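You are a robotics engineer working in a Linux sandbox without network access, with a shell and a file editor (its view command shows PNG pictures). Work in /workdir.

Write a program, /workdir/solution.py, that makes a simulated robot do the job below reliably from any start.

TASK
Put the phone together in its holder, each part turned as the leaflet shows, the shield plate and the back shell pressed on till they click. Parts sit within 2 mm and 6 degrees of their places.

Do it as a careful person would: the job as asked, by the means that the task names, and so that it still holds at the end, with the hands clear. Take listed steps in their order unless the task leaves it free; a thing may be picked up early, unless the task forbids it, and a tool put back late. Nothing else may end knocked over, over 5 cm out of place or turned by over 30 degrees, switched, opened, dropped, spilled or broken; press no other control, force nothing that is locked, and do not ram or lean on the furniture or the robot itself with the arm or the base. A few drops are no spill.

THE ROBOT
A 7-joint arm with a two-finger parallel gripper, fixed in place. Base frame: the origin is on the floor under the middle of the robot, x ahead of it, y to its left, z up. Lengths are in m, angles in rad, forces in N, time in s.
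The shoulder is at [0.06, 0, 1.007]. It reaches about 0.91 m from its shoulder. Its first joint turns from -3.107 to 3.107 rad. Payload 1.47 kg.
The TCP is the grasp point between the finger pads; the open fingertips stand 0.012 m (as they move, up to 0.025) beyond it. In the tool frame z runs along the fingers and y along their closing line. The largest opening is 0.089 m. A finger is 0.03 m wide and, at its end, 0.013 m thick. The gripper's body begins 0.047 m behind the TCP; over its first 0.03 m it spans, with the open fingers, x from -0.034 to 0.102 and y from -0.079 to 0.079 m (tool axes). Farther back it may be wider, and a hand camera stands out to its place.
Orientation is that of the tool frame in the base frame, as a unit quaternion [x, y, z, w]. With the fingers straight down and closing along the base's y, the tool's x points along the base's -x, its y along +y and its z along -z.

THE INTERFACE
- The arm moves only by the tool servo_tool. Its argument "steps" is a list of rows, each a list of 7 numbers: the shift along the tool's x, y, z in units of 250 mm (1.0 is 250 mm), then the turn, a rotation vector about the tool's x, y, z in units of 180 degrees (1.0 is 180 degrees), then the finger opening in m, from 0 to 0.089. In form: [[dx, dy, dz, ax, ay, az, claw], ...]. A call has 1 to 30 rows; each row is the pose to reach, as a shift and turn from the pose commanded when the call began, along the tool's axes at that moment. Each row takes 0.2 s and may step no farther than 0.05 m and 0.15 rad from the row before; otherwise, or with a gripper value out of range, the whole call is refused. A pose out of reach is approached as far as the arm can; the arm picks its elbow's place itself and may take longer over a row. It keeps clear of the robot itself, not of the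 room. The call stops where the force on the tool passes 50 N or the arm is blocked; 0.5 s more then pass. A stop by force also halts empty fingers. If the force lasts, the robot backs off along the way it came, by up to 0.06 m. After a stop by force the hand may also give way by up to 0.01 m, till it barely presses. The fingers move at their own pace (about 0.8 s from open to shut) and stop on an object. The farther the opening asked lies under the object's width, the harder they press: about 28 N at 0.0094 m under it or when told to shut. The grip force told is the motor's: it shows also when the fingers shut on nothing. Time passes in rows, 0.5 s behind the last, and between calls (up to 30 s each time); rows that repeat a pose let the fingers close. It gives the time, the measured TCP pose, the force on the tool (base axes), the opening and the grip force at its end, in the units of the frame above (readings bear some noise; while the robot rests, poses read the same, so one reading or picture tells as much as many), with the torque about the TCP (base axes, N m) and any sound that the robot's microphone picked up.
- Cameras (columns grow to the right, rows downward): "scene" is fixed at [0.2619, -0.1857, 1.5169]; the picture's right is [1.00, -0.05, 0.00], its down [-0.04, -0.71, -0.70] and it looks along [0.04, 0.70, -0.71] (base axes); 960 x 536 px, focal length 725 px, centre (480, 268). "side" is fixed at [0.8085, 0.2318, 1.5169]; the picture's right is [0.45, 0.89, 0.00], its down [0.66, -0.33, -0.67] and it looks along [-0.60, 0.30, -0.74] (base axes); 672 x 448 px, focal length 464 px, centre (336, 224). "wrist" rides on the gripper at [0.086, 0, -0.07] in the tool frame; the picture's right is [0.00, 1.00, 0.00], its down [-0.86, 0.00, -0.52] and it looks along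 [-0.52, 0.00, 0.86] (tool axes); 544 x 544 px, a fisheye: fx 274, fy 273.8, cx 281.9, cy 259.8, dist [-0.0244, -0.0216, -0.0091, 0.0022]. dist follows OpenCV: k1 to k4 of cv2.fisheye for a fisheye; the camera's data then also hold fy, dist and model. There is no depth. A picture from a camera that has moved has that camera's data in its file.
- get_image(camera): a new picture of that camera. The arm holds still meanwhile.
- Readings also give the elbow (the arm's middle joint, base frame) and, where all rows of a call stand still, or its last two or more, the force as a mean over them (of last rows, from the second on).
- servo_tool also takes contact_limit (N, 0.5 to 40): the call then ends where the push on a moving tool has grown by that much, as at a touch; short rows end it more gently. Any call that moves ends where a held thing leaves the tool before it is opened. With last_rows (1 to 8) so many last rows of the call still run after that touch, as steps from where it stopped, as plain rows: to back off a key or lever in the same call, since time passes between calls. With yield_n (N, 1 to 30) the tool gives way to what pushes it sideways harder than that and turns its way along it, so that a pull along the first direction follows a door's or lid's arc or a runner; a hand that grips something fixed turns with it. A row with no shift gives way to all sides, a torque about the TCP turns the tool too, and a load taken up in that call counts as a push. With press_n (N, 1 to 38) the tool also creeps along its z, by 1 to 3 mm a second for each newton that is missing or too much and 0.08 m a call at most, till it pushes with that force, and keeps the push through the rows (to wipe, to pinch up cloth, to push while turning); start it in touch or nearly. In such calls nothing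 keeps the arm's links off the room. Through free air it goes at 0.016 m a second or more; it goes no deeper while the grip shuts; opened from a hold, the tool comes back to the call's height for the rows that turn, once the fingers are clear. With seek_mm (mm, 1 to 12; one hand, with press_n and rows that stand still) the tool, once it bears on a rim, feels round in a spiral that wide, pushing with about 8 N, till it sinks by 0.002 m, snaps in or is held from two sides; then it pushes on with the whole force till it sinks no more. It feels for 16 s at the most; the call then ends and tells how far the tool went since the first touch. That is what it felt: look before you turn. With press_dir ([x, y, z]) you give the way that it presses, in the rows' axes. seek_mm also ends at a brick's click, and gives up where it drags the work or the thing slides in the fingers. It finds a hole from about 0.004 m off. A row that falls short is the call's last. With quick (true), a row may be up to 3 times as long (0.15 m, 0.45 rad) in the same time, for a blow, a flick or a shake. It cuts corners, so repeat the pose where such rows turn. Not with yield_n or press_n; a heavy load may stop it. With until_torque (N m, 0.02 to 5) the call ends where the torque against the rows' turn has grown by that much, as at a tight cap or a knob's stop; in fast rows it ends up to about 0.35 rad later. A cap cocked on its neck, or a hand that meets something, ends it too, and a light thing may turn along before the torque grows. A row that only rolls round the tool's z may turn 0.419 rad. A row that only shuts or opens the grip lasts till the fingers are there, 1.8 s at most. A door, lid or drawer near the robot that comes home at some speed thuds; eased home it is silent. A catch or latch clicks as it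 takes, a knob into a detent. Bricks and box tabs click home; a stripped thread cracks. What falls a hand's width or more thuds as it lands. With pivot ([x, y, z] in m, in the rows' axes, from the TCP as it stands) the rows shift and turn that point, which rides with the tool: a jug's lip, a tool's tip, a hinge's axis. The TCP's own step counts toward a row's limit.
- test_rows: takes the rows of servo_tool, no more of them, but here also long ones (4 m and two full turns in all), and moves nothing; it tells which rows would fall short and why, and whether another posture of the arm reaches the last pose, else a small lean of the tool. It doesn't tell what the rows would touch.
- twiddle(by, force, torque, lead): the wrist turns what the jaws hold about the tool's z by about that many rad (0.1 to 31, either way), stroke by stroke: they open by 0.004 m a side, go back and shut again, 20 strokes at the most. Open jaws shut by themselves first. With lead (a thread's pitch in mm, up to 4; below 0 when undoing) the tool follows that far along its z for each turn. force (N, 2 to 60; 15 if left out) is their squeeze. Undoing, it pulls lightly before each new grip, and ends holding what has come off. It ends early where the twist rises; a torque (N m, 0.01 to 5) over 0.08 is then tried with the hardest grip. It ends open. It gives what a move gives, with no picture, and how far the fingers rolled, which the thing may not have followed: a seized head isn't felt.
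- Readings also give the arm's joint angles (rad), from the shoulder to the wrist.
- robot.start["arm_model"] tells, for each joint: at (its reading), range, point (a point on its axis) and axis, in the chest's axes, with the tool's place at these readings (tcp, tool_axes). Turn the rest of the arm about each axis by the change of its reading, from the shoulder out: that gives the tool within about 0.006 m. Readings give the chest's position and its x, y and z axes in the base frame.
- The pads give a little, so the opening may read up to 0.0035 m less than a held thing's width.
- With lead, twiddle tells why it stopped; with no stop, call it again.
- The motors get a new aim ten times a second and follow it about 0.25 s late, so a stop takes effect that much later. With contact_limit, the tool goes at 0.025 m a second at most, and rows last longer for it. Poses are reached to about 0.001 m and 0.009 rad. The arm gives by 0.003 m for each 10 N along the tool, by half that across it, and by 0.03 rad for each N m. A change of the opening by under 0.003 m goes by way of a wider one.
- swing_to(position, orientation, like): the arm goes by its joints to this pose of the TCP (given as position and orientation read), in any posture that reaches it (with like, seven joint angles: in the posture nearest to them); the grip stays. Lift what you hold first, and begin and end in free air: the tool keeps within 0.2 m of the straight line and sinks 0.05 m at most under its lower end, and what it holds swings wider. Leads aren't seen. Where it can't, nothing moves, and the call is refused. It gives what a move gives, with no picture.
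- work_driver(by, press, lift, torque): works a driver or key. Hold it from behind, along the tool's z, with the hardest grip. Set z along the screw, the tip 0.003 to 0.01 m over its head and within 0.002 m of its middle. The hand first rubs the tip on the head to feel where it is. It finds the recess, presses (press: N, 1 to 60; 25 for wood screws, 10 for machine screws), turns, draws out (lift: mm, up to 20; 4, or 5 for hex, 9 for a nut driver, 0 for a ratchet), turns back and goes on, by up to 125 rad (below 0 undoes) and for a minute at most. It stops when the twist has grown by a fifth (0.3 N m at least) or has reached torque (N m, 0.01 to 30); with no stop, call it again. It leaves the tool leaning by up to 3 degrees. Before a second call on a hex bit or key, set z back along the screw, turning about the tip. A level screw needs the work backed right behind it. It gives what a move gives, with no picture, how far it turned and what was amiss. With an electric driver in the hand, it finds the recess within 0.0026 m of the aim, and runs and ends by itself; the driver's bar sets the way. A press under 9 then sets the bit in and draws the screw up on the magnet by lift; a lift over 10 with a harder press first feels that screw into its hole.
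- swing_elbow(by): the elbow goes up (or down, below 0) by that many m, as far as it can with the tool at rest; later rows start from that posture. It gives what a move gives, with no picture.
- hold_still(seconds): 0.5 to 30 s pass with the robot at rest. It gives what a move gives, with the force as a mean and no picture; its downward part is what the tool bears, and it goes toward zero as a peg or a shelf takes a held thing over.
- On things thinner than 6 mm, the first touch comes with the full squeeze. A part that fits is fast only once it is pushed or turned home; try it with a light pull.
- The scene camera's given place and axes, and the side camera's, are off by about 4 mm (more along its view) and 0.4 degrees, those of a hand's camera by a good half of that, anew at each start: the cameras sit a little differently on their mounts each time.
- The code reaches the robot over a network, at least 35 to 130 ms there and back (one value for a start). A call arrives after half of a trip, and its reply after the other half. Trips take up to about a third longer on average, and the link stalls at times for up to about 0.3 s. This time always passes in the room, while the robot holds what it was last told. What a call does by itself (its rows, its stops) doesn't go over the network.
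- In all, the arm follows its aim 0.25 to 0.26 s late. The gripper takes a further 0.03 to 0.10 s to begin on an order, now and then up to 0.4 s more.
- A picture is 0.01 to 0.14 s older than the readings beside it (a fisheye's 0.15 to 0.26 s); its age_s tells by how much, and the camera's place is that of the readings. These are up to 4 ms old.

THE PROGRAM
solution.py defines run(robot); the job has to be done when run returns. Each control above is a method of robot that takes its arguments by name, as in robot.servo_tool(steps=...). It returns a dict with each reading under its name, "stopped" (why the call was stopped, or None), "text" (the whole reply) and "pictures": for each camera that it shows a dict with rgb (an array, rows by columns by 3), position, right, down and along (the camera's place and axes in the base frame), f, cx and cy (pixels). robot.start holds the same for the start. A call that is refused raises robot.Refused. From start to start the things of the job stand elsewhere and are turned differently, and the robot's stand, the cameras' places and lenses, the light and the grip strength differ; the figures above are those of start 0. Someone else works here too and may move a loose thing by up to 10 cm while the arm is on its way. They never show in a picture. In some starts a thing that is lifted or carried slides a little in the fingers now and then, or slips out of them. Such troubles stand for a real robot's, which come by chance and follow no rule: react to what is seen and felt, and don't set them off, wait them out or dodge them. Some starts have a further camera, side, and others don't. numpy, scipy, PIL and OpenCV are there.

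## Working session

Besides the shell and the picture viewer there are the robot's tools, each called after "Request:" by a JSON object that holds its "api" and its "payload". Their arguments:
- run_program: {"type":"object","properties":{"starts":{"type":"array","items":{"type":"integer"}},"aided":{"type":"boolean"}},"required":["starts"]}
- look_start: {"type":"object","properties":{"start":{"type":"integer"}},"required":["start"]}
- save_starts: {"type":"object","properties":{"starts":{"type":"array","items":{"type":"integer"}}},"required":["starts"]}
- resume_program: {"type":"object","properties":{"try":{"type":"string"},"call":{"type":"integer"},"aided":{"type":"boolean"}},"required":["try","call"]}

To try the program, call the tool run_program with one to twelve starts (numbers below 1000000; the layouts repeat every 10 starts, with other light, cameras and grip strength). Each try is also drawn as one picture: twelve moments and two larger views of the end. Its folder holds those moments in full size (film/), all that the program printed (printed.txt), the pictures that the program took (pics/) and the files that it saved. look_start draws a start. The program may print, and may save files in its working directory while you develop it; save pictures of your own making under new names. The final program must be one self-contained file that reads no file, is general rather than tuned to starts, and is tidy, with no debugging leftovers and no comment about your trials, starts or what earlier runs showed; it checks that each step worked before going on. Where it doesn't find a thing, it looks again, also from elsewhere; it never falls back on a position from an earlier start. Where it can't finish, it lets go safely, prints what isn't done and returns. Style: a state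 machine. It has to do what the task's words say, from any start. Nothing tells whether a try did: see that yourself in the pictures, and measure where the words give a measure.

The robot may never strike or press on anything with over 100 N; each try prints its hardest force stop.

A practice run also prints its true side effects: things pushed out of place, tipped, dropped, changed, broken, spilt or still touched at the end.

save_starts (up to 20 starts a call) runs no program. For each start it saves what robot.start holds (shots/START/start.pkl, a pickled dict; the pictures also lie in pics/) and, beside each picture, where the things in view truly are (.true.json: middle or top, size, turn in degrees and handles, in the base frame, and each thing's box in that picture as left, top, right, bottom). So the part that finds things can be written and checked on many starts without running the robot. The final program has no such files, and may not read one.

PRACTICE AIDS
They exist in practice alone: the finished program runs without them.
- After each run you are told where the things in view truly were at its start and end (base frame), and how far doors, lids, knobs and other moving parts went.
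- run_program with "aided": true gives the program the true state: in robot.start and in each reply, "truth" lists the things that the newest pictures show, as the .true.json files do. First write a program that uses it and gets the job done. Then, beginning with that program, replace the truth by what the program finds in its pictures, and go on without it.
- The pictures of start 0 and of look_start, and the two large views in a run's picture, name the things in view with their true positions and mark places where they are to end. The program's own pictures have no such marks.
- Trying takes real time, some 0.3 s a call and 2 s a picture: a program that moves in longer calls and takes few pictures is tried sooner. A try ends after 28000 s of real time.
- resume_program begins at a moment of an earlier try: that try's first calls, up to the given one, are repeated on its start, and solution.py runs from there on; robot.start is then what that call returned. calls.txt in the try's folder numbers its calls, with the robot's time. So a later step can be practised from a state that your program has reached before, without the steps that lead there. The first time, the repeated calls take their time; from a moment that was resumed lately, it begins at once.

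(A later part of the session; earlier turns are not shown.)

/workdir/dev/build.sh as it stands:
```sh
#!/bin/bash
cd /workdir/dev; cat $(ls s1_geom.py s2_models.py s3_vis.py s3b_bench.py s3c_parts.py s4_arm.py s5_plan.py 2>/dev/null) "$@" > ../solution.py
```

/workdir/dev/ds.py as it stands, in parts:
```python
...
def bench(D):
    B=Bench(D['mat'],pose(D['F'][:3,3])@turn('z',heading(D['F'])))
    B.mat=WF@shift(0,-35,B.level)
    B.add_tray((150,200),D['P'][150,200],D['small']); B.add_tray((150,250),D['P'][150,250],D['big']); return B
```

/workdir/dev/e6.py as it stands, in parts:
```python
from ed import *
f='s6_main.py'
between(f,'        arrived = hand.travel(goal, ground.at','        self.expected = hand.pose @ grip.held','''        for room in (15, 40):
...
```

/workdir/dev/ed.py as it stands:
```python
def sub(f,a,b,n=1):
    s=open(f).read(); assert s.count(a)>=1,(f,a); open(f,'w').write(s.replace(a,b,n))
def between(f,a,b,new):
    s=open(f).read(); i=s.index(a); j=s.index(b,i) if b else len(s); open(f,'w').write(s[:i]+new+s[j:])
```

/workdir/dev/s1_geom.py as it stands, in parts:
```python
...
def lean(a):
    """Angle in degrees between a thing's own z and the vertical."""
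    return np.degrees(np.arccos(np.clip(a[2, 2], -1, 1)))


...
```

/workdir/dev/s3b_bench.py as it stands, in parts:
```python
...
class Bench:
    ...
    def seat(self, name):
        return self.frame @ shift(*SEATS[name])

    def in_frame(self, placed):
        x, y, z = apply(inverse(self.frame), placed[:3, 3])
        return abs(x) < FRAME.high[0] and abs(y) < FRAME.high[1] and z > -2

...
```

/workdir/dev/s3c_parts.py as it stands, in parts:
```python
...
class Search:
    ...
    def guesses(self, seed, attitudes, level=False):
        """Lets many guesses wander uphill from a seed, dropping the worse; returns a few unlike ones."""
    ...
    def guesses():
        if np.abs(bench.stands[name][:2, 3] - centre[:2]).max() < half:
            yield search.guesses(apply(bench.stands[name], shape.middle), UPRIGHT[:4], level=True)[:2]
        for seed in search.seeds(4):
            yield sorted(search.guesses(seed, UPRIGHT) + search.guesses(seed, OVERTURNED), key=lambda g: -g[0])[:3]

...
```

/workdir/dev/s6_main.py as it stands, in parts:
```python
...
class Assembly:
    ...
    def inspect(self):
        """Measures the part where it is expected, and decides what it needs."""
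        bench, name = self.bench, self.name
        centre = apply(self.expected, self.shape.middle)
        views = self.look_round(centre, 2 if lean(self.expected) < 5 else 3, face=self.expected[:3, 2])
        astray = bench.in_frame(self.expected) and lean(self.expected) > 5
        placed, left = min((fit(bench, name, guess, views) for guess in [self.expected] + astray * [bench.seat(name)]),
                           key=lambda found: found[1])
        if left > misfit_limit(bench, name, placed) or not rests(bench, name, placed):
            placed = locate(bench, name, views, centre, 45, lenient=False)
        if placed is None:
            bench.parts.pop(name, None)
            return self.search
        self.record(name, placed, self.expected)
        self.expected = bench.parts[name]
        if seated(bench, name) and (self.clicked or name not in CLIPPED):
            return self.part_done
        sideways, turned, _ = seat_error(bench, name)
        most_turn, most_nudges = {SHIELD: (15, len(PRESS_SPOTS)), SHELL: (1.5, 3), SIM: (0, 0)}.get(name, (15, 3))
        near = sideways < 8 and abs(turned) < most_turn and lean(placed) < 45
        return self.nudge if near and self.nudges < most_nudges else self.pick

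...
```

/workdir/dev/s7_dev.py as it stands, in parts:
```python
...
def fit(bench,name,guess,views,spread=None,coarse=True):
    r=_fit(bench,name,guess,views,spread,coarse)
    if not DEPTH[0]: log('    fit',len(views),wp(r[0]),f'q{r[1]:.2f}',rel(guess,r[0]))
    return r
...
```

Request:
{"api": "run_program", "payload": {"starts": [200,201,202,203,204,205,206,207,208,209,212,216]}}

```text
start 200: the program ran to its end; ended at 150 s after 56 calls; force stops 0; side effects: none; picture: runs/051_start200/film.png
truly, at the start (base frame, m): logic board middle [0.143, 0.658, 0.753], turned -49.0 degrees; camera block middle [0.187, 0.601, 0.751], turned -46.0 degrees; port board middle [0.086, 0.616, 0.755], turned -34.0 degrees; coin motor middle [0.094, 0.557, 0.747], turned -21.0 degrees; small loudspeaker middle [0.144, 0.578, 0.752], turned -66.0 degrees; pouch cell middle [0.341, 0.236, 0.756], turned -45.0 degrees; sim carrier middle [0.075, 0.518, 0.746], turned -43.0 degrees; shield plate middle [0.41, 0.303, 0.755], turned -44.0 degrees; back shell middle [0.471, 0.366, 0.756], turned -45.0 degrees; empty phone frame middle [0.283, 0.467, 0.772], turned -45.0 degrees
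truly, at the end (base frame, m): logic board middle [0.143, 0.658, 0.753], turned -49.0 degrees; camera block middle [0.187, 0.601, 0.751], turned -46.0 degrees; port board middle [0.086, 0.616, 0.755], turned -34.0 degrees; coin motor middle [0.094, 0.557, 0.747], turned -21.0 degrees; small loudspeaker middle [0.144, 0.578, 0.752], turned -66.0 degrees; pouch cell middle [0.341, 0.236, 0.756], turned -45.0 degrees; sim carrier middle [0.075, 0.518, 0.746], turned -43.0 degrees; shield plate middle [0.41, 0.303, 0.755], turned -44.0 degrees; back shell middle [0.471, 0.366, 0.756], turned -45.0 degrees; empty phone frame middle [0.283, 0.467, 0.772], turned -45.0 degrees; leaflet middle [0.418, 0.727, 0.873], turned -59.0 degrees; black box file middle [0.226, 0.99, 0.92], turned -45.0 degrees
Traceback (most recent call last):
  File "solution.py", line 1853, in run
    try: A.run()
         ~~~~~^^
  File "solution.py", line 1388, in run
    state = state()
  File "solution.py", line 1843, in g
    return f(A)
  File "solution.py", line 1487, in inspect
    placed, left = min((fit(bench, name, guess, views) for guess in [self.expected] + astray * [bench.seat(name)]),
                                                                                      ~~~~~~~^~~~~~~~~~~~~~~~~~~~
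TypeError: can't multiply sequence by non-int of type 'numpy.bool'

<find_bench><calibrate><survey>|log:i LEFT ['logic board'] cpu 71

start 201: the program ran to its end; ended at 180 s after 70 calls; force stops 0; side effects: none; picture: runs/051_start201/film.png
truly, at the start (base frame, m): logic board middle [0.133, 0.666, 0.755], turned -43.0 degrees; camera block middle [0.123, 0.597, 0.748], turned -43.0 degrees; port board middle [0.083, 0.62, 0.755], turned -45.0 degrees; coin motor middle [0.083, 0.562, 0.747], turned -69.0 degrees; small loudspeaker middle [0.143, 0.56, 0.755], turned -45.0 degrees; pouch cell middle [0.337, 0.235, 0.756], turned -44.0 degrees; sim carrier middle [0.106, 0.509, 0.751], turned -37.0 degrees; shield plate middle [0.411, 0.297, 0.755], turned -56.0 degrees; back shell middle [0.472, 0.366, 0.756], turned -45.0 degrees; empty phone frame middle [0.283, 0.467, 0.772], turned -45.0 degrees
truly, at the end (base frame, m): logic board middle [0.133, 0.666, 0.755], turned -43.0 degrees; camera block middle [0.123, 0.597, 0.748], turned -43.0 degrees; port board middle [0.083, 0.62, 0.755], turned -45.0 degrees; coin motor middle [0.083, 0.562, 0.747], turned -69.0 degrees; small loudspeaker middle [0.143, 0.56, 0.755], turned -45.0 degrees; pouch cell middle [0.337, 0.235, 0.756], turned -44.0 degrees; sim carrier middle [0.106, 0.509, 0.751], turned -37.0 degrees; shield plate middle [0.411, 0.297, 0.755], turned -56.0 degrees; back shell middle [0.472, 0.366, 0.756], turned -45.0 degrees; empty phone frame middle [0.283, 0.467, 0.772], turned -45.0 degrees; leaflet middle [0.458, 0.656, 0.873], turned -47.0 degrees; black box file middle [0.226, 0.99, 0.92], turned -45.0 degrees
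Traceback (most recent call last):
  File "solution.py", line 1853, in run
    try: A.run()
         ~~~~~^^
  File "solution.py", line 1388, in run
    state = state()
  File "solution.py", line 1843, in g
    return f(A)
  File "solution.py", line 1487, in inspect
    placed, left = min((fit(bench, name, guess, views) for guess in [self.expected] + astray * [bench.seat(name)]),
                                                                                      ~~~~~~~^~~~~~~~~~~~~~~~~~~~
TypeError: can't multiply sequence by non-int of type 'numpy.bool'

<find_bench><calibrate><calibrate><survey>|log:i LEFT ['logic board'] cpu 55

start 202: the program ran to its end; ended at 137 s after 53 calls; force stops 0; side effects: none; picture: runs/051_start202/film.png
truly, at the start (base frame, m): logic board middle [0.134, 0.672, 0.755], turned -45.0 degrees; camera block middle [0.131, 0.603, 0.748], turned -73.0 degrees; port board middle [0.082, 0.62, 0.755], turned -45.0 degrees; coin motor middle [0.094, 0.578, 0.747], turned -44.0 degrees; small loudspeaker middle [0.143, 0.56, 0.755], turned -45.0 degrees; pouch cell middle [0.346, 0.234, 0.756], turned -48.0 degrees; sim carrier middle [0.057, 0.545, 0.746], turned -47.0 degrees; shield plate middle [0.403, 0.307, 0.755], turned -53.0 degrees; back shell middle [0.473, 0.359, 0.756], turned -45.0 degrees
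truly, at the end (base frame, m): logic board middle [0.134, 0.672, 0.755], turned -45.0 degrees; camera block middle [0.131, 0.603, 0.748], turned -73.0 degrees; port board middle [0.082, 0.62, 0.755], turned -45.0 degrees; coin motor middle [0.094, 0.578, 0.747], turned -44.0 degrees; small loudspeaker middle [0.143, 0.56, 0.755], turned -45.0 degrees; pouch cell middle [0.346, 0.234, 0.756], turned -48.0 degrees; sim carrier middle [0.057, 0.545, 0.746], turned -47.0 degrees; shield plate middle [0.403, 0.307, 0.755], turned -53.0 degrees; back shell middle [0.473, 0.359, 0.756], turned -45.0 degrees; empty phone frame middle [0.283, 0.467, 0.772], turned -45.0 degrees; leaflet middle [0.396, 0.708, 0.873], turned -47.0 degrees; black box file middle [0.226, 0.99, 0.92], turned -45.0 degrees
Traceback (most recent call last):
  File "solution.py", line 1853, in run
    try: A.run()
         ~~~~~^^
  File "solution.py", line 1388, in run
    state = state()
  File "solution.py", line 1843, in g
    return f(A)
  File "solution.py", line 1487, in inspect
    placed, left = min((fit(bench, name, guess, views) for guess in [self.expected] + astray * [bench.seat(name)]),
                                                                                      ~~~~~~~^~~~~~~~~~~~~~~~~~~~
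TypeError: can't multiply sequence by non-int of type 'numpy.bool'

<find_bench><calibrate><survey>|log:i LEFT ['logic board'] cpu 39

start 203: the program ran to its end; ended at 149 s after 56 calls; force stops 0; side effects: none; picture: runs/051_start203/film.png
truly, at the start (base frame, m): logic board middle [0.142, 0.649, 0.752], turned -64.0 degrees; camera block middle [0.185, 0.601, 0.748], turned -49.0 degrees; port board middle [0.082, 0.62, 0.755], turned -45.0 degrees; coin motor middle [0.057, 0.576, 0.747], turned -46.0 degrees; small loudspeaker middle [0.123, 0.558, 0.751], turned -7.0 degrees; pouch cell middle [0.343, 0.23, 0.756], turned -50.0 degrees; sim carrier middle [0.095, 0.512, 0.755], turned -45.0 degrees; shield plate middle [0.405, 0.299, 0.755], turned -45.0 degrees; back shell middle [0.471, 0.366, 0.756], turned -45.0 degrees; empty phone frame middle [0.283, 0.467, 0.772], turned -45.0 degrees
truly, at the end (base frame, m): logic board middle [0.142, 0.649, 0.752], turned -64.0 degrees; camera block middle [0.185, 0.601, 0.748], turned -49.0 degrees; port board middle [0.082, 0.62, 0.755], turned -45.0 degrees; coin motor middle [0.057, 0.576, 0.747], turned -46.0 degrees; small loudspeaker middle [0.123, 0.558, 0.751], turned -7.0 degrees; pouch cell middle [0.343, 0.23, 0.756], turned -50.0 degrees; sim carrier middle [0.095, 0.512, 0.755], turned -45.0 degrees; shield plate middle [0.405, 0.299, 0.755], turned -45.0 degrees; back shell middle [0.471, 0.366, 0.756], turned -45.0 degrees; leaflet middle [0.396, 0.731, 0.873], turned -54.0 degrees; empty phone frame middle [0.283, 0.467, 0.772], turned -45.0 degrees; black box file middle [0.226, 0.99, 0.92], turned -45.0 degrees
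Traceback (most recent call last):
  File "solution.py", line 1853, in run
    try: A.run()
         ~~~~~^^
  File "solution.py", line 1388, in run
    state = state()
  File "solution.py", line 1843, in g
    return f(A)
  File "solution.py", line 1487, in inspect
    placed, left = min((fit(bench, name, guess, views) for guess in [self.expected] + astray * [bench.seat(name)]),
                                                                                      ~~~~~~~^~~~~~~~~~~~~~~~~~~~
TypeError: can't multiply sequence by non-int of type 'numpy.bool'

<find_bench><calibrate><survey>|log:i LEFT ['logic board'] cpu 69

start 204: the program ran to its end; ended at 153 s after 57 calls; force stops 0; side effects: none; picture: runs/051_start204/film.png
truly, at the start (base frame, m): logic board middle [0.134, 0.672, 0.755], turned -45.0 degrees; camera block middle [0.166, 0.636, 0.748], turned -56.0 degrees; port board middle [0.082, 0.62, 0.755], turned -45.0 degrees; coin motor middle [0.188, 0.607, 0.75], turned -41.0 degrees; small loudspeaker middle [0.142, 0.58, 0.751], turned -47.0 degrees; pouch cell middle [0.342, 0.229, 0.756], turned -51.0 degrees; sim carrier middle [0.081, 0.566, 0.746], turned -49.0 degrees; shield plate middle [0.405, 0.313, 0.755], turned -47.0 degrees; back shell middle [0.471, 0.366, 0.756], turned -45.0 degrees; empty phone frame middle [0.283, 0.467, 0.772], turned -45.0 degrees; leaflet middle [0.432, 0.662, 0.873], turned -41.0 degrees
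truly, at the end (base frame, m): logic board middle [0.134, 0.672, 0.755], turned -45.0 degrees; camera block middle [0.166, 0.636, 0.748], turned -56.0 degrees; port board middle [0.082, 0.62, 0.755], turned -45.0 degrees; coin motor middle [0.188, 0.607, 0.75], turned -41.0 degrees; small loudspeaker middle [0.142, 0.58, 0.751], turned -47.0 degrees; pouch cell middle [0.342, 0.229, 0.756], turned -51.0 degrees; sim carrier middle [0.081, 0.566, 0.746], turned -49.0 degrees; shield plate middle [0.405, 0.313, 0.755], turned -47.0 degrees; back shell middle [0.471, 0.366, 0.756], turned -45.0 degrees; empty phone frame middle [0.283, 0.467, 0.772], turned -45.0 degrees; leaflet middle [0.432, 0.662, 0.873], turned -41.0 degrees; black box file middle [0.226, 0.99, 0.92], turned -45.0 degrees
Traceback (most recent call last):
  File "solution.py", line 1853, in run
    try: A.run()
         ~~~~~^^
  File "solution.py", line 1388, in run
    state = state()
  File "solution.py", line 1843, in g
    return f(A)
  File "solution.py", line 1487, in inspect
    placed, left = min((fit(bench, name, guess, views) for guess in [self.expected] + astray * [bench.seat(name)]),
                                                                                      ~~~~~~~^~~~~~~~~~~~~~~~~~~~
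TypeError: can't multiply sequence by non-int of type 'numpy.bool'

<find_bench><calibrate><survey>|log:i LEFT ['logic board'] cpu 85

start 205: the program ran to its end; ended at 153 s after 56 calls; force stops 0; side effects: none; picture: runs/051_start205/film.png
truly, at the start (base frame, m): logic board middle [0.144, 0.661, 0.754], turned -44.0 degrees; camera block middle [0.175, 0.59, 0.748], turned -39.0 degrees; port board middle [0.081, 0.618, 0.755], turned -40.0 degrees; coin motor middle [0.077, 0.559, 0.747], turned -68.0 degrees; small loudspeaker middle [0.133, 0.57, 0.751], turned -45.0 degrees; pouch cell middle [0.341, 0.236, 0.756], turned -45.0 degrees; sim carrier middle [0.095, 0.512, 0.755], turned -45.0 degrees; shield plate middle [0.402, 0.294, 0.755], turned -42.0 degrees; back shell middle [0.469, 0.37, 0.756], turned -46.0 degrees; empty phone frame middle [0.283, 0.467, 0.772], turned -45.0 degrees
truly, at the end (base frame, m): logic board middle [0.144, 0.661, 0.754], turned -44.0 degrees; camera block middle [0.175, 0.59, 0.748], turned -39.0 degrees; port board middle [0.081, 0.618, 0.755], turned -40.0 degrees; coin motor middle [0.077, 0.559, 0.747], turned -68.0 degrees; small loudspeaker middle [0.133, 0.57, 0.751], turned -45.0 degrees; pouch cell middle [0.341, 0.236, 0.756], turned -45.0 degrees; sim carrier middle [0.095, 0.512, 0.755], turned -45.0 degrees; shield plate middle [0.402, 0.294, 0.755], turned -42.0 degrees; back shell middle [0.469, 0.37, 0.756], turned -46.0 degrees; empty phone frame middle [0.283, 0.467, 0.772], turned -45.0 degrees; leaflet middle [0.487, 0.664, 0.873], turned -37.0 degrees; black box file middle [0.226, 0.99, 0.92], turned -45.0 degrees
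Traceback (most recent call last):
  File "solution.py", line 1853, in run
    try: A.run()
         ~~~~~^^
  File "solution.py", line 1388, in run
    state = state()
  File "solution.py", line 1843, in g
    return f(A)
  File "solution.py", line 1487, in inspect
    placed, left = min((fit(bench, name, guess, views) for guess in [self.expected] + astray * [bench.seat(name)]),
                                                                                      ~~~~~~~^~~~~~~~~~~~~~~~~~~~
TypeError: can't multiply sequence by non-int of type 'numpy.bool'

<find_bench><calibrate><survey>|log:i LEFT ['logic board'] cpu 57

start 206: the program ran to its end; ended at 137 s after 52 calls; force stops 0; side effects: none; picture: runs/051_start206/film.png
truly, at the start (base frame, m): logic board middle [0.134, 0.672, 0.755], turned -45.0 degrees; camera block middle [0.125, 0.603, 0.748], turned -36.0 degrees; port board middle [0.082, 0.62, 0.755], turned -45.0 degrees; coin motor middle [0.035, 0.573, 0.756], turned -45.0 degrees; small loudspeaker middle [0.179, 0.622, 0.751], turned -41.0 degrees; pouch cell middle [0.34, 0.242, 0.756], turned -42.0 degrees; sim carrier middle [0.08, 0.564, 0.746], turned -52.0 degrees; shield plate middle [0.416, 0.297, 0.755], turned -43.0 degrees; back shell middle [0.471, 0.366, 0.756], turned -45.0 degrees; empty phone frame middle [0.283, 0.467, 0.772], turned -45.0 degrees
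truly, at the end (base frame, m): logic board middle [0.134, 0.672, 0.755], turned -45.0 degrees; camera block middle [0.125, 0.603, 0.748], turned -36.0 degrees; port board middle [0.082, 0.62, 0.755], turned -45.0 degrees; coin motor middle [0.035, 0.573, 0.756], turned -45.0 degrees; small loudspeaker middle [0.179, 0.622, 0.751], turned -41.0 degrees; pouch cell middle [0.34, 0.242, 0.756], turned -42.0 degrees; sim carrier middle [0.08, 0.564, 0.746], turned -52.0 degrees; shield plate middle [0.416, 0.297, 0.755], turned -43.0 degrees; back shell middle [0.471, 0.366, 0.756], turned -45.0 degrees; empty phone frame middle [0.283, 0.467, 0.772], turned -45.0 degrees; leaflet middle [0.449, 0.667, 0.873], turned -46.0 degrees; black box file middle [0.226, 0.99, 0.92], turned -45.0 degrees
Traceback (most recent call last):
  File "solution.py", line 1853, in run
    try: A.run()
         ~~~~~^^
  File "solution.py", line 1388, in run
    state = state()
  File "solution.py", line 1843, in g
    return f(A)
  File "solution.py", line 1487, in inspect
    placed, left = min((fit(bench, name, guess, views) for guess in [self.expected] + astray * [bench.seat(name)]),
                                                                                      ~~~~~~~^~~~~~~~~~~~~~~~~~~~
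TypeError: can't multiply sequence by non-int of type 'numpy.bool'

<find_bench><calibrate><survey>|log:i LEFT ['logic board'] cpu 47

start 207: the program ran to its end; ended at 132 s after 52 calls; force stops 0; side effects: none; picture: runs/051_start207/film.png
truly, at the start (base frame, m): logic board middle [0.125, 0.664, 0.755], turned -39.0 degrees; camera block middle [0.161, 0.627, 0.748], turned -42.0 degrees; port board middle [0.082, 0.62, 0.755], turned -45.0 degrees; coin motor middle [0.046, 0.575, 0.747], turned -52.0 degrees; small loudspeaker middle [0.144, 0.56, 0.755], turned -41.0 degrees; pouch cell middle [0.341, 0.236, 0.756], turned -45.0 degrees; sim carrier middle [0.078, 0.553, 0.746], turned -63.0 degrees; shield plate middle [0.401, 0.299, 0.755], turned -38.0 degrees; back shell middle [0.471, 0.366, 0.756], turned -45.0 degrees; empty phone frame middle [0.283, 0.467, 0.772], turned -45.0 degrees; leaflet middle [0.417, 0.695, 0.873], turned -52.0 degrees
truly, at the end (base frame, m): logic board middle [0.125, 0.664, 0.755], turned -39.0 degrees; camera block middle [0.161, 0.627, 0.748], turned -42.0 degrees; port board middle [0.082, 0.62, 0.755], turned -45.0 degrees; coin motor middle [0.046, 0.575, 0.747], turned -52.0 degrees; small loudspeaker middle [0.144, 0.56, 0.755], turned -41.0 degrees; pouch cell middle [0.341, 0.236, 0.756], turned -45.0 degrees; sim carrier middle [0.078, 0.553, 0.746], turned -63.0 degrees; shield plate middle [0.401, 0.299, 0.755], turned -38.0 degrees; back shell middle [0.471, 0.366, 0.756], turned -45.0 degrees; empty phone frame middle [0.283, 0.467, 0.772], turned -45.0 degrees; leaflet middle [0.417, 0.695, 0.873], turned -52.0 degrees; black box file middle [0.226, 0.99, 0.92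], turned -45.0 degrees
Traceback (most recent call last):
  File "solution.py", line 1853, in run
    try: A.run()
         ~~~~~^^
  File "solution.py", line 1388, in run
    state = state()
  File "solution.py", line 1843, in g
    return f(A)
  File "solution.py", line 1487, in inspect
    placed, left = min((fit(bench, name, guess, views) for guess in [self.expected] + astray * [bench.seat(name)]),
                                                                                      ~~~~~~~^~~~~~~~~~~~~~~~~~~~
TypeError: can't multiply sequence by non-int of type 'numpy.bool'

<find_bench><calibrate><survey>|log:i LEFT ['logic board'] cpu 39

start 208: the program ran to its end; ended at 151 s after 57 calls; force stops 0; side effects: none; picture: runs/051_start208/film.png
truly, at the start (base frame, m): logic board middle [0.125, 0.668, 0.755], turned -50.0 degrees; camera block middle [0.148, 0.621, 0.748], turned -67.0 degrees; port board middle [0.084, 0.619, 0.755], turned -45.0 degrees; coin motor middle [0.059, 0.586, 0.747], turned -37.0 degrees; small loudspeaker middle [0.145, 0.554, 0.755], turned -50.0 degrees; pouch cell middle [0.346, 0.233, 0.756], turned -50.0 degrees; sim carrier middle [0.085, 0.529, 0.746], turned -27.0 degrees; shield plate middle [0.414, 0.304, 0.755], turned -46.0 degrees; back shell middle [0.464, 0.372, 0.756], turned -43.0 degrees; empty phone frame middle [0.283, 0.467, 0.772], turned -45.0 degrees; leaflet middle [0.486, 0.68, 0.873], turned -41.0 degrees
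truly, at the end (base frame, m): logic board middle [0.125, 0.668, 0.755], turned -50.0 degrees; camera block middle [0.098, 0.564, 0.748], turned -103.0 degrees; port board middle [0.084, 0.619, 0.755], turned -45.0 degrees; coin motor middle [0.059, 0.586, 0.747], turned -37.0 degrees; small loudspeaker middle [0.145, 0.554, 0.755], turned -50.0 degrees; pouch cell middle [0.346, 0.233, 0.756], turned -50.0 degrees; sim carrier middle [0.085, 0.529, 0.746], turned -27.0 degrees; shield plate middle [0.414, 0.304, 0.755], turned -46.0 degrees; back shell middle [0.464, 0.372, 0.756], turned -43.0 degrees; empty phone frame middle [0.283, 0.467, 0.772], turned -45.0 degrees; leaflet middle [0.486, 0.68, 0.873], turned -41.0 degrees; black box file middle [0.226, 0.99, 0.92], turned -45.0 degrees
Traceback (most recent call last):
  File "solution.py", line 1853, in run
    try: A.run()
         ~~~~~^^
  File "solution.py", line 1388, in run
    state = state()
  File "solution.py", line 1843, in g
    return f(A)
  File "solution.py", line 1487, in inspect
    placed, left = min((fit(bench, name, guess, views) for guess in [self.expected] + astray * [bench.seat(name)]),
                                                                                      ~~~~~~~^~~~~~~~~~~~~~~~~~~~
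TypeError: can't multiply sequence by non-int of type 'numpy.bool'

<find_bench><calibrate><survey>|log:i LEFT ['logic board'] cpu 56

start 209: the program ran to its end; ended at 145 s after 56 calls; force stops 0; side effects: none; picture: runs/051_start209/film.png
truly, at the start (base frame, m): logic board middle [0.145, 0.645, 0.751], turned -44.0 degrees; camera block middle [0.207, 0.617, 0.748], turned -47.0 degrees; port board middle [0.078, 0.616, 0.755], turned -46.0 degrees; coin motor middle [0.109, 0.584, 0.747], turned -41.0 degrees; small loudspeaker middle [0.143, 0.561, 0.755], turned -34.0 degrees; pouch cell middle [0.347, 0.235, 0.756], turned -40.0 degrees; sim carrier middle [0.073, 0.554, 0.746], turned -24.0 degrees; shield plate middle [0.407, 0.306, 0.755], turned -47.0 degrees; back shell middle [0.471, 0.366, 0.756], turned -45.0 degrees; empty phone frame middle [0.283, 0.467, 0.772], turned -45.0 degrees
truly, at the end (base frame, m): logic board middle [0.145, 0.645, 0.751], turned -44.0 degrees; camera block middle [0.207, 0.617, 0.748], turned -47.0 degrees; port board middle [0.078, 0.616, 0.755], turned -46.0 degrees; coin motor middle [0.109, 0.584, 0.747], turned -41.0 degrees; small loudspeaker middle [0.143, 0.561, 0.755], turned -34.0 degrees; pouch cell middle [0.347, 0.235, 0.756], turned -40.0 degrees; sim carrier middle [0.073, 0.554, 0.746], turned -24.0 degrees; shield plate middle [0.407, 0.306, 0.755], turned -47.0 degrees; back shell middle [0.471, 0.366, 0.756], turned -45.0 degrees; empty phone frame middle [0.283, 0.467, 0.772], turned -45.0 degrees; leaflet middle [0.425, 0.673, 0.873], turned -49.0 degrees; black box file middle [0.226, 0.99, 0.92], turned -45.0 degrees
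Traceback (most recent call last):
  File "solution.py", line 1853, in run
    try: A.run()
         ~~~~~^^
  File "solution.py", line 1388, in run
    state = state()
  File "solution.py", line 1843, in g
    return f(A)
  File "solution.py", line 1487, in inspect
    placed, left = min((fit(bench, name, guess, views) for guess in [self.expected] + astray * [bench.seat(name)]),
                                                                                      ~~~~~~~^~~~~~~~~~~~~~~~~~~~
TypeError: can't multiply sequence by non-int of type 'numpy.bool'

<find_bench><calibrate><survey>|log:i LEFT ['logic board'] cpu 46

start 212: the program ran to its end; ended at 132 s after 52 calls; force stops 0; side effects: none; picture: runs/051_start212/film.png
truly, at the start (base frame, m): logic board middle [0.134, 0.672, 0.755], turned -45.0 degrees; camera block middle [0.131, 0.603, 0.748], turned -73.0 degrees; port board middle [0.082, 0.62, 0.755], turned -45.0 degrees; coin motor middle [0.094, 0.578, 0.747], turned -44.0 degrees; small loudspeaker middle [0.143, 0.56, 0.755], turned -45.0 degrees; pouch cell middle [0.346, 0.234, 0.756], turned -48.0 degrees; sim carrier middle [0.057, 0.545, 0.746], turned -47.0 degrees; shield plate middle [0.403, 0.307, 0.755], turned -53.0 degrees; back shell middle [0.473, 0.359, 0.756], turned -45.0 degrees; empty phone frame middle [0.283, 0.467, 0.772], turned -45.0 degrees; leaflet middle [0.396, 0.708, 0.873], turned -47.0 degrees
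truly, at the end (base frame, m): logic board middle [0.134, 0.672, 0.755], turned -45.0 degrees; camera block middle [0.131, 0.603, 0.748], turned -73.0 degrees; port board middle [0.082, 0.62, 0.755], turned -45.0 degrees; coin motor middle [0.094, 0.578, 0.747], turned -44.0 degrees; small loudspeaker middle [0.143, 0.56, 0.755], turned -45.0 degrees; pouch cell middle [0.346, 0.234, 0.756], turned -48.0 degrees; sim carrier middle [0.057, 0.545, 0.746], turned -47.0 degrees; shield plate middle [0.403, 0.307, 0.755], turned -53.0 degrees; back shell middle [0.473, 0.359, 0.756], turned -45.0 degrees; empty phone frame middle [0.283, 0.467, 0.772], turned -45.0 degrees; leaflet middle [0.396, 0.708, 0.873], turned -47.0 degrees; black box file middle [0.226, 0.99, 0.92], turned -45.0 degrees
Traceback (most recent call last):
  File "solution.py", line 1853, in run
    try: A.run()
         ~~~~~^^
  File "solution.py", line 1388, in run
    state = state()
  File "solution.py", line 1843, in g
    return f(A)
  File "solution.py", line 1487, in inspect
    placed, left = min((fit(bench, name, guess, views) for guess in [self.expected] + astray * [bench.seat(name)]),
                                                                                      ~~~~~~~^~~~~~~~~~~~~~~~~~~~
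TypeError: can't multiply sequence by non-int of type 'numpy.bool'

<find_bench><calibrate><survey>|log:i LEFT ['logic board'] cpu 39

start 216: the program ran to its end; ended at 141 s after 52 calls; force stops 0; side effects: none; picture: runs/051_start216/film.png
truly, at the start (base frame, m): logic board middle [0.134, 0.672, 0.755], turned -45.0 degrees; camera block middle [0.125, 0.603, 0.748], turned -36.0 degrees; port board middle [0.082, 0.62, 0.755], turned -45.0 degrees; coin motor middle [0.035, 0.573, 0.756], turned -45.0 degrees; small loudspeaker middle [0.179, 0.622, 0.751], turned -41.0 degrees; pouch cell middle [0.34, 0.242, 0.756], turned -42.0 degrees; sim carrier middle [0.08, 0.564, 0.746], turned -52.0 degrees; shield plate middle [0.416, 0.297, 0.755], turned -43.0 degrees; back shell middle [0.471, 0.366, 0.756], turned -45.0 degrees; empty phone frame middle [0.283, 0.467, 0.772], turned -45.0 degrees
truly, at the end (base frame, m): logic board middle [0.134, 0.672, 0.755], turned -45.0 degrees; camera block middle [0.125, 0.603, 0.748], turned -36.0 degrees; port board middle [0.082, 0.62, 0.755], turned -45.0 degrees; coin motor middle [0.035, 0.573, 0.756], turned -45.0 degrees; small loudspeaker middle [0.179, 0.622, 0.751], turned -41.0 degrees; pouch cell middle [0.34, 0.242, 0.756], turned -42.0 degrees; sim carrier middle [0.08, 0.564, 0.746], turned -52.0 degrees; shield plate middle [0.416, 0.297, 0.755], turned -43.0 degrees; back shell middle [0.471, 0.366, 0.756], turned -45.0 degrees; empty phone frame middle [0.283, 0.467, 0.772], turned -45.0 degrees; leaflet middle [0.449, 0.667, 0.873], turned -46.0 degrees; black box file middle [0.226, 0.99, 0.92], turned -45.0 degrees
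Traceback (most recent call last):
  File "solution.py", line 1853, in run
    try: A.run()
         ~~~~~^^
  File "solution.py", line 1388, in run
    state = state()
  File "solution.py", line 1843, in g
    return f(A)
  File "solution.py", line 1487, in inspect
    placed, left = min((fit(bench, name, guess, views) for guess in [self.expected] + astray * [bench.seat(name)]),
                                                                                      ~~~~~~~^~~~~~~~~~~~~~~~~~~~
TypeError: can't multiply sequence by non-int of type 'numpy.bool'

<find_bench><calibrate><survey>|log:i LEFT ['logic board'] cpu 48
```

```bash
cd /workdir/dev; export OMP_NUM_THREADS=1
python - <<'E'
from ed import *
sub('s6_main.py','''        astray = bench.in_frame(self.expected) and lean(self.expected) > 5
        placed, left = min((fit(bench, name, guess, views) for guess in [self.expected] + astray * [bench.seat(name)]),
                           key=lambda found: found[1])
''','''        guesses = [self.expected]
        if bench.in_frame(self.expected) and lean(self.expected) > 5:
            guesses.append(bench.seat(name))
        placed, left = min((fit(bench, name, guess, views) for guess in guesses), key=lambda found: found[1])
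''')
E
diff bak049/s6_main.py s6_main.py; for f in s1_geom s2_models s3_vis s3b_bench s3c_parts s4_arm s5_plan; do diff bak049/$f.py $f.py; done
./build.sh s6_main.py s7_dev.py
for s in 200 201 202 203 204 205 206 207 208 209 212 216; do echo "== $s"; grep -c . ../runs/051_start$s/log.txt; grep -E "locate" ../runs/051_start$s/log.txt | awk '{printf "%s %s %s; ", $2,$3,$4}'; echo; done
```

```text
120c120
<         """Measures the trays and looks for every part on them."""
---
>         """Measures the trays and looks for every part; for doubtful ones again, once the others are known."""
126c126,127
<                 placed = None if name in self.bench.parts else locate(self.bench, name, views, centre, 130)
---
>                 sure = name in self.bench.parts and lean(self.bench.parts[name]) < 60
>                 placed = None if sure else locate(self.bench, name, views, centre, 130)
144,145c145,149
<         placed, left = fit(bench, name, self.expected, views)
<         if left > MISFIT_LIMIT[name] + allowance(placed) or not rests(bench, name, placed):
---
>         guesses = [self.expected]
>         if bench.in_frame(self.expected) and lean(self.expected) > 5:
>             guesses.append(bench.seat(name))
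>         placed, left = min((fit(bench, name, guess, views) for guess in guesses), key=lambda found: found[1])
>         if left > misfit_limit(bench, name, placed) or not rests(bench, name, placed):
217c221
<         """Takes the held part to a pose, just clear of all on the way; returns whether it is still held."""
---
>         """Takes the held part to a pose, clear of all on the way; returns whether it is still held."""
225c229,232
<         arrived = hand.travel(goal, ground.at(way, reach).max() + hang + 5, rest=STILL)
---
>         for room in (15, 40):
>             arrived = hand.travel(goal, ground.at(way, reach).max() + hang + room, step=20, rest=STILL)
>             if arrived or not hand.holds(grip.width):
>                 break
389c396,397
<             return pointing_down(apply(frame, [SEATS[SIM][0], y - FINGER_HALF, tip_reach(0) - 1.5]), heading(frame) + 90)
---
>             position = apply(frame, [SEATS[SIM][0], y - FINGER_HALF, tip_reach(0) - 1.5])
>             return pointing_down(position, heading(frame) + 90)
107d106
<         self.rows = rows
58,59c58,59
< MISFIT_LIMIT = {LOGIC: 0.55, CAMERA: 0.48, PORT: 0.62, MOTOR: 0.62, SPEAKER: 0.42, CELL: 0.68, SHIELD: 0.65,
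<                 SHELL: 0.68, SIM: 0.45}
---
> MISFIT_LIMIT = {LOGIC: 0.55, CAMERA: 0.48, PORT: 0.62, MOTOR: 0.62, SPEAKER: 0.42, CELL: 0.7, SHIELD: 0.7,
>                 SHELL: 0.72, SIM: 0.45}
127c127,129
<         found, wanted = (hues(c) - np.average(hues(c), 0, area) for c in (colours, usual))
---
>         found, wanted = (hues(c) - (area / area.sum()) @ hues(c) for c in (colours, usual))
>         if ("brass", "top") in shape.patches:  # It mirrors light and dark alike, so only its hue tells.
>             wanted[:, 0] = 0
159d160
<         self.drawn, self.error, self.weight, self.used = drawn, error, weight, used
87a88,90
>     def on_mat(self, points, margin):
>         return (np.abs(apply(inverse(self.mat), points)[..., :2]) < np.divide(MAT_SIZE, 2) - margin).all(-1)
> 
185c185
<     """Whether a part at this pose bears on something known, neither sunk in it nor in the air."""
---
>     """Whether a part at this pose bears on the mat or a known thing on it, neither sunk in nor in the air."""
190c190,191
<     return sunk < 2 + SHELL_HOLLOW * (name == SHELL) and (points[:, 2] - ground.at(points, 2)).min() < 2.5
---
>     borne = (points[:, 2] - ground.at(points, 2)).min() < 2.5
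>     return borne and sunk < 2 + SHELL_HOLLOW * (name == SHELL) and bench.on_mat(points.mean(0), 18)
204,206c205,207
< def allowance(placed):
<     """A part that stands on its edge shows glaring sides and little of its face, so it fits worse."""
<     return 0.15 * (60 < lean(placed) < 120)
---
> def misfit_limit(bench, name, placed, lenient=True):
>     """A part fits worse among the frame's ribs, and on its edge, where it shows glaring sides and little face."""
>     return MISFIT_LIMIT[name] + lenient * max(0.15 * (60 < lean(placed) < 120), 0.1 * bench.in_frame(placed))
222c223,224
<         good = left < limit + lenient * allowance(placed) and search.support(placed) > 0 and rests(bench, name, placed)
---
>         good = (left < misfit_limit(bench, name, placed, lenient) and search.support(placed) > 0
>                 and rests(bench, name, placed))
32c32,33
<     dip = np.arccos((stretch ** 2 + FOREARM ** 2 - UPPER_ARM ** 2) / (2 * stretch * FOREARM)) - np.arcsin(wrist[2] / stretch)
---
>     bend = np.arccos((stretch ** 2 + FOREARM ** 2 - UPPER_ARM ** 2) / (2 * stretch * FOREARM))
>     dip = bend - np.arcsin(wrist[2] / stretch)
72,75d72
<     @property
<     def tip_height(self):
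<         return self.pose[2, 3] - tip_reach(self.opening)
< 
153c150,151
<         done = self.move(*[pose(offset) @ self.aim for offset in offsets or [(0, 0, 0)]], step=0.7, rest=5, press_n=force)
---
>         goals = [pose(offset) @ self.aim for offset in offsets or [(0, 0, 0)]]
>         done = self.move(*goals, step=0.7, rest=5, press_n=force)
181c181
<     even &= (np.abs(apply(inverse(bench.mat), points)[..., :2]) < np.divide(MAT_SIZE, 2) - 30).all(-1)
---
>     even &= bench.on_mat(points, 30)
== 200
27
logic board (-234.7,36.1,51.9|-4/25); camera block (-162.9,29.2,50.3|180/91); port board (-244.8,-33.7,53.9|11/1); loudspeaker (-176.1,-19.7,50.3|-21/37) ; coin motor (-198.1,-70.9,44.6|-13/11); sim carrier (-182.8,-111.1,44.9|2/2); camera block (-162.9,29.2,50.3|180/91); back shell (205.0,61.6,52.6|-0/2); shield plate (205.7,-26.9,53.5|1/1); pouch cell (204.8,-122.8,53.5|0/0); 
== 201
27
logic board (-247.3,34.1,54.3|2/0); camera block (-205.3,-20.5,44.8|-178/9); port board (-249.7,-33.4,54.2|0/1); loudspeaker (-164.8,-33.3,53.8|0/0) ; coin motor (-207.7,-74.9,45.0|94/10); sim carrier (-154.6,-95.6,49.8|8/38); back shell (204.8,61.8,53.1|-0/2); shield plate (210.1,-29.3,53.5|-11/0); pouch cell (202.4,-126.6,53.4|1/1); 
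== 202
26
logic board (-250.2,39.5,53.5|0/0); camera block (-203.8,-11.2,44.0|152/3); port board (-249.9,-33.4,53.6|-0/1); loudspeaker (-165.0,-33.3,53.3|0/0) ; coin motor (-211.7,-56.1,44.6|-75/11); sim carrier (-214.9,-104.8,44.5|-2/2); back shell (210.6,57.7,52.3|0/2); shield plate (198.0,-28.5,53.0|-8/1); pouch cell (209.5,-120.5,52.7|-3/0); 
== 203
27
logic board (-228.6,29.2,50.3|-18/20); camera block (-172.5,-100.2,48.7|-90/92); port board (-249.8,-33.3,53.6|0/1); loudspeaker (-176.1,-48.4,49.9|38/35) ; coin motor (-236.7,-82.7,44.3|-81/7); sim carrier (-164.7,-100.9,53.5|0/1); camera block (-164.6,25.6,44.6|176/0); back shell (205.0,61.9,52.7|-0/2); shield plate (205.1,-32.0,53.4|0/1); pouch cell (209.9,-125.1,53.3|-5/0); 
== 204
28
logic board (-250.4,39.9,53.9|0/1); camera block None; port board (-250.0,-33.2,53.8|0/1); loudspeaker (-179.0,-19.9,49.2|-2/29) ; coin motor (-166.3,34.1,48.9|-142/68); sim carrier (-212.4,-72.8,44.8|-4/2); camera block (-202.9,37.1,44.7|-11/2); coin motor (-166.3,34.1,48.9|-142/68); back shell (204.7,62.0,53.2|-0/2); shield plate (194.9,-22.3,53.7|-2/0); pouch cell (210.3,-126.2,53.4|-6/0); 
== 205
26
logic board (-236.4,38.4,52.6|1/28); camera block (-162.9,10.5,44.2|-174/0); port board (-249.8,-36.4,53.9|5/1); loudspeaker (-178.5,-33.5,49.3|-0/31) ; coin motor (-210.9,-80.8,44.9|16/9); sim carrier (-165.4,-101.2,53.6|-0/1); back shell (199.5,62.7,53.0|-2/2); shield plate (206.2,-38.8,53.6|3/1); pouch cell (204.2,-122.6,53.6|-0/0); 
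== 206
26
logic board (-250.4,39.4,54.1|0/1); camera block (-207.9,-15.8,44.7|-170/4); port board (-250.0,-33.7,54.3|-0/1); loudspeaker (-182.6,35.5,49.4|5/28) ; coin motor (-250.0,-100.9,54.4|12/6); sim carrier (-212.7,-75.1,45.4|-7/2); back shell (204.7,61.6,53.1|-0/2); shield plate (214.3,-26.0,54.0|2/1); pouch cell (199.4,-118.7,54.1|3/0); 
== 207
26
logic board (-251.0,28.4,53.3|6/1); camera block (-199.9,27.1,43.8|3/1); port board (-249.9,-33.3,53.3|-0/0); loudspeaker (-164.1,-31.9,53.1|4/0) ; coin motor (-244.5,-91.9,44.2|66/8); sim carrier (-205.5,-83.9,44.4|-18/1); back shell (205.0,61.6,52.8|-0/2); shield plate (202.0,-34.6,53.3|7/0); pouch cell (204.8,-122.2,53.2|0/0); 
== 208
27
logic board (-253.3,30.6,53.6|-5/0); camera block None; port board (-248.1,-33.6,53.8|0/0); loudspeaker (-158.4,-35.9,53.7|-5/0) ; coin motor (-243.1,-74.8,44.4|-99/13); sim carrier (-183.2,-96.2,44.9|18/2); camera block (-204.3,12.8,44.4|-22/4); back shell (195.5,61.1,53.4|1/1); shield plate (207.5,-22.4,53.7|-1/1); pouch cell (209.8,-121.5,53.6|-4/0); 
== 209
26
logic board (-223.9,28.2,49.5|1/16); camera block (-159.9,52.1,45.0|-2/4); port board (-250.7,-39.2,54.1|-1/1); loudspeaker (-165.7,-32.5,54.0|11/0) ; coin motor (-206.1,-41.2,44.7|-80/10); sim carrier (-209.9,-87.3,45.3|21/1); back shell (204.8,62.2,52.8|0/2); shield plate (201.3,-25.9,54.0|-2/1); pouch cell (209.0,-119.0,53.8|5/0); 
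== 212
26
logic board (-250.2,39.4,53.4|0/1); camera block (-203.6,-11.5,43.9|-28/1); port board (-249.8,-33.8,53.7|-0/0); loudspeaker (-164.9,-33.7,53.2|0/1) ; coin motor (-211.5,-56.8,44.8|126/14); sim carrier (-214.7,-105.3,44.7|-2/2); back shell (210.8,57.5,52.3|0/2); shield plate (198.1,-28.9,53.5|-8/1); pouch cell (209.6,-120.8,53.6|-3/0); 
== 216
26
logic board (-249.8,39.7,53.9|0/1); camera block (-207.6,-15.4,44.5|-171/3); port board (-249.6,-33.2,53.9|-0/0); loudspeaker (-182.2,35.6,49.2|5/28) ; coin motor (-249.7,-100.0,53.8|96/9); sim carrier (-212.4,-74.7,44.9|-7/1); back shell (205.1,62.5,52.2|-0/3); shield plate (214.6,-25.6,53.5|2/0); pouch cell (199.5,-118.6,53.2|3/0); 
```

Request:
{"api": "run_program", "payload": {"starts": [220,224,228]}}

```text
start 220: the program ran to its end; ended at 1020 s after 662 calls; force stops 0; side effects: none; picture: runs/052_start220/film.png
truly, at the start (base frame, m): logic board middle [0.143, 0.658, 0.753], turned -49.0 degrees; camera block middle [0.187, 0.601, 0.751], turned -46.0 degrees; port board middle [0.086, 0.616, 0.755], turned -34.0 degrees; coin motor middle [0.094, 0.557, 0.747], turned -21.0 degrees; small loudspeaker middle [0.144, 0.578, 0.752], turned -66.0 degrees; pouch cell middle [0.341, 0.236, 0.756], turned -45.0 degrees; sim carrier middle [0.075, 0.518, 0.746], turned -43.0 degrees; shield plate middle [0.41, 0.303, 0.755], turned -44.0 degrees; back shell middle [0.471, 0.366, 0.756], turned -45.0 degrees
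truly, at the end (base frame, m): logic board middle [0.246, 0.494, 0.774], turned -45.0 degrees; camera block middle [0.266, 0.513, 0.774], turned -45.0 degrees; port board middle [0.314, 0.425, 0.772], turned -45.0 degrees; small loudspeaker middle [0.315, 0.425, 0.774], turned -45.0 degrees; pouch cell middle [0.288, 0.462, 0.773], turned -45.0 degrees; sim carrier middle [0.238, 0.487, 0.771], turned -45.0 degrees; shield plate middle [0.283, 0.467, 0.776], turned -45.0 degrees; back shell middle [0.283, 0.467, 0.776], turned -45.0 degrees; empty phone frame middle [0.283, 0.467, 0.772], turned -45.0 degrees; leaflet middle [0.418, 0.727, 0.873], turned -59.0 degrees
<find_bench><calibrate><survey>|log:ipsipli|cam:ipsipsipli|por:ipli|coi:ipsipli|lou:ipsipli|pou:ipli|shi:iplin*Si|bac:iplin*Si|sim:ipsip<insert><push_home>|Non:<finish> OK [] cpu 114

start 224: the program ran to its end; ended at 975 s after 603 calls; force stops 0; side effects: none; picture: runs/052_start224/film.png
truly, at the start (base frame, m): logic board middle [0.134, 0.672, 0.755], turned -45.0 degrees; camera block middle [0.166, 0.636, 0.748], turned -56.0 degrees; port board middle [0.083, 0.62, 0.755], turned -45.0 degrees; small loudspeaker middle [0.142, 0.58, 0.751], turned -47.0 degrees; pouch cell middle [0.343, 0.229, 0.756], turned -51.0 degrees; sim carrier middle [0.081, 0.566, 0.746], turned -49.0 degrees; shield plate middle [0.405, 0.313, 0.755], turned -47.0 degrees; back shell middle [0.472, 0.366, 0.756], turned -45.0 degrees
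truly, at the end (base frame, m): logic board middle [0.247, 0.494, 0.774], turned -45.0 degrees; camera block middle [0.266, 0.513, 0.774], turned -45.0 degrees; port board middle [0.315, 0.425, 0.772], turned -45.0 degrees; small loudspeaker middle [0.315, 0.425, 0.774], turned -45.0 degrees; pouch cell middle [0.288, 0.462, 0.773], turned -45.0 degrees; sim carrier middle [0.238, 0.487, 0.771], turned -45.0 degrees; shield plate middle [0.283, 0.467, 0.776], turned -45.0 degrees; back shell middle [0.283, 0.467, 0.776], turned -45.0 degrees; empty phone frame middle [0.283, 0.467, 0.772], turned -45.0 degrees; leaflet middle [0.433, 0.662, 0.873], turned -41.0 degrees
<find_bench><calibrate><survey>|log:iplinini|cam:ipsipli|por:ipli|coi:ipsipsipli|lou:ipsipli|pou:ipli|shi:iplin*Si|bac:iplin*Si|sim:ipsip<insert><push_home>|Non:<finish> OK [] cpu 96

start 228: the program ran to its end; ended at 845 s after 544 calls; force stops 0; side effects: none; picture: runs/052_start228/film.png
truly, at the start (base frame, m): logic board middle [0.125, 0.668, 0.755], turned -50.0 degrees; camera block middle [0.148, 0.621, 0.748], turned -67.0 degrees; port board middle [0.084, 0.619, 0.755], turned -45.0 degrees; coin motor middle [0.059, 0.586, 0.747], turned -37.0 degrees; small loudspeaker middle [0.145, 0.554, 0.755], turned -50.0 degrees; pouch cell middle [0.346, 0.233, 0.756], turned -50.0 degrees; sim carrier middle [0.085, 0.529, 0.746], turned -27.0 degrees; shield plate middle [0.414, 0.304, 0.755], turned -46.0 degrees; back shell middle [0.464, 0.372, 0.756], turned -43.0 degrees; empty phone frame middle [0.283, 0.467, 0.772], turned -45.0 degrees; leaflet middle [0.486, 0.68, 0.873], turned -41.0 degrees
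truly, at the end (base frame, m): logic board middle [0.246, 0.494, 0.774], turned -45.0 degrees; port board middle [0.315, 0.425, 0.772], turned -46.0 degrees; small loudspeaker middle [0.315, 0.425, 0.774], turned -46.0 degrees; pouch cell middle [0.287, 0.463, 0.773], turned -45.0 degrees; shield plate middle [0.283, 0.467, 0.776], turned -45.0 degrees; back shell middle [0.283, 0.467, 0.776], turned -45.0 degrees; empty phone frame middle [0.283, 0.467, 0.772], turned -45.0 degrees; leaflet middle [0.486, 0.68, 0.873], turned -41.0 degrees
<find_bench><calibrate><survey>|log:ipli|cam:ipsipli|por:ipli|coi:ipsipli|lou:ipli|pou:ipli|shi:iplin*Si|bac:iplin*Si|sim:ip<shove>ipsip<insert><push_home>|Non:<finish> OK [] cpu 70
```

```bash
cd /workdir; ls runs/052_start228 | grep -v pkl; ls runs/052_start228/film; grep -nE "SEAT|STOP|FORCE|push |shove|>>" runs/052_start228/log.txt | cut -c1-190
```

```text
calls.txt
film
film.png
log.txt
pics
printed.txt
solution.py
00_0s.png
01_27s.png
02_73s.png
03_122s.png
04_154s.png
05_197s.png
06_283s.png
07_352s.png
08_436s.png
09_541s.png
10_744s.png
11_845s.png
28:    SEAT logic board True [0.55 0.51 0.85] [ 0.25  0.51  0.46  0.74 -0.63  0.51]
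30:>> The logic board is in its place.
56:    SEAT camera block True [0.35 0.09 0.57] [ 0.28 -0.21  0.39  0.51 -0.58  0.1 ]
58:>> The camera block is in its place.
74:    SEAT port board True [ 0.48 -0.6   1.16] [ 0.42 -0.09  0.5   0.65  3.17 -0.61]
76:>> The port board is in its place.
84:    push True (-242.9,-74.3,70.3|-180/180) 745.2 [-1.5 -0.1  6.2]
103:    SEAT coin motor True [0.47 0.   0.65] [  0.48  -0.35   0.3   -0.11  -4.2  -53.42]
105:>> The coin motor is in its place.
121:    SEAT loudspeaker True [ 0.42 -0.76  0.38] [ 0.33 -0.25  0.28 -0.17  0.33 -0.76]
123:>> The loudspeaker is in its place.
139:    SEAT pouch cell True [ 0.38 -0.4   0.6 ] [-0.27  0.27  0.53  0.05 -0.08 -0.4 ]
141:>> The pouch cell is in its place.
157:    SEAT shield plate False [ 0.14 -0.41  2.99] [-0.05  0.12  1.96 -1.67  0.28 -0.4 ]
166:    SEAT shield plate True [ 0.41 -0.2   0.61] [-0.41  0.03  0.39 -0.09 -0.16 -0.2 ]
168:>> The shield plate is in its place.
184:    SEAT back shell True [0.25 0.15 1.63] [-0.19  0.17  1.42  0.17  0.11  0.15]
193:    SEAT back shell True [0.39 0.07 1.23] [-0.01  0.37  0.37 -0.6   0.51  0.07]
195:>> The back shell is in its place.
201:shove sim carrier call 436 pic 85 t706
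210:    push True (-199.3,-86.8,73.7|108/160) 748.7 [ 0.7 -0.2  5.6]
230:    push True (-45.5,-46.4,90.5|90/180) 765.9 [-4.7 -5.7  2.2]
232:>> The sim carrier is in its place.
235:>> The phone is put together.
```

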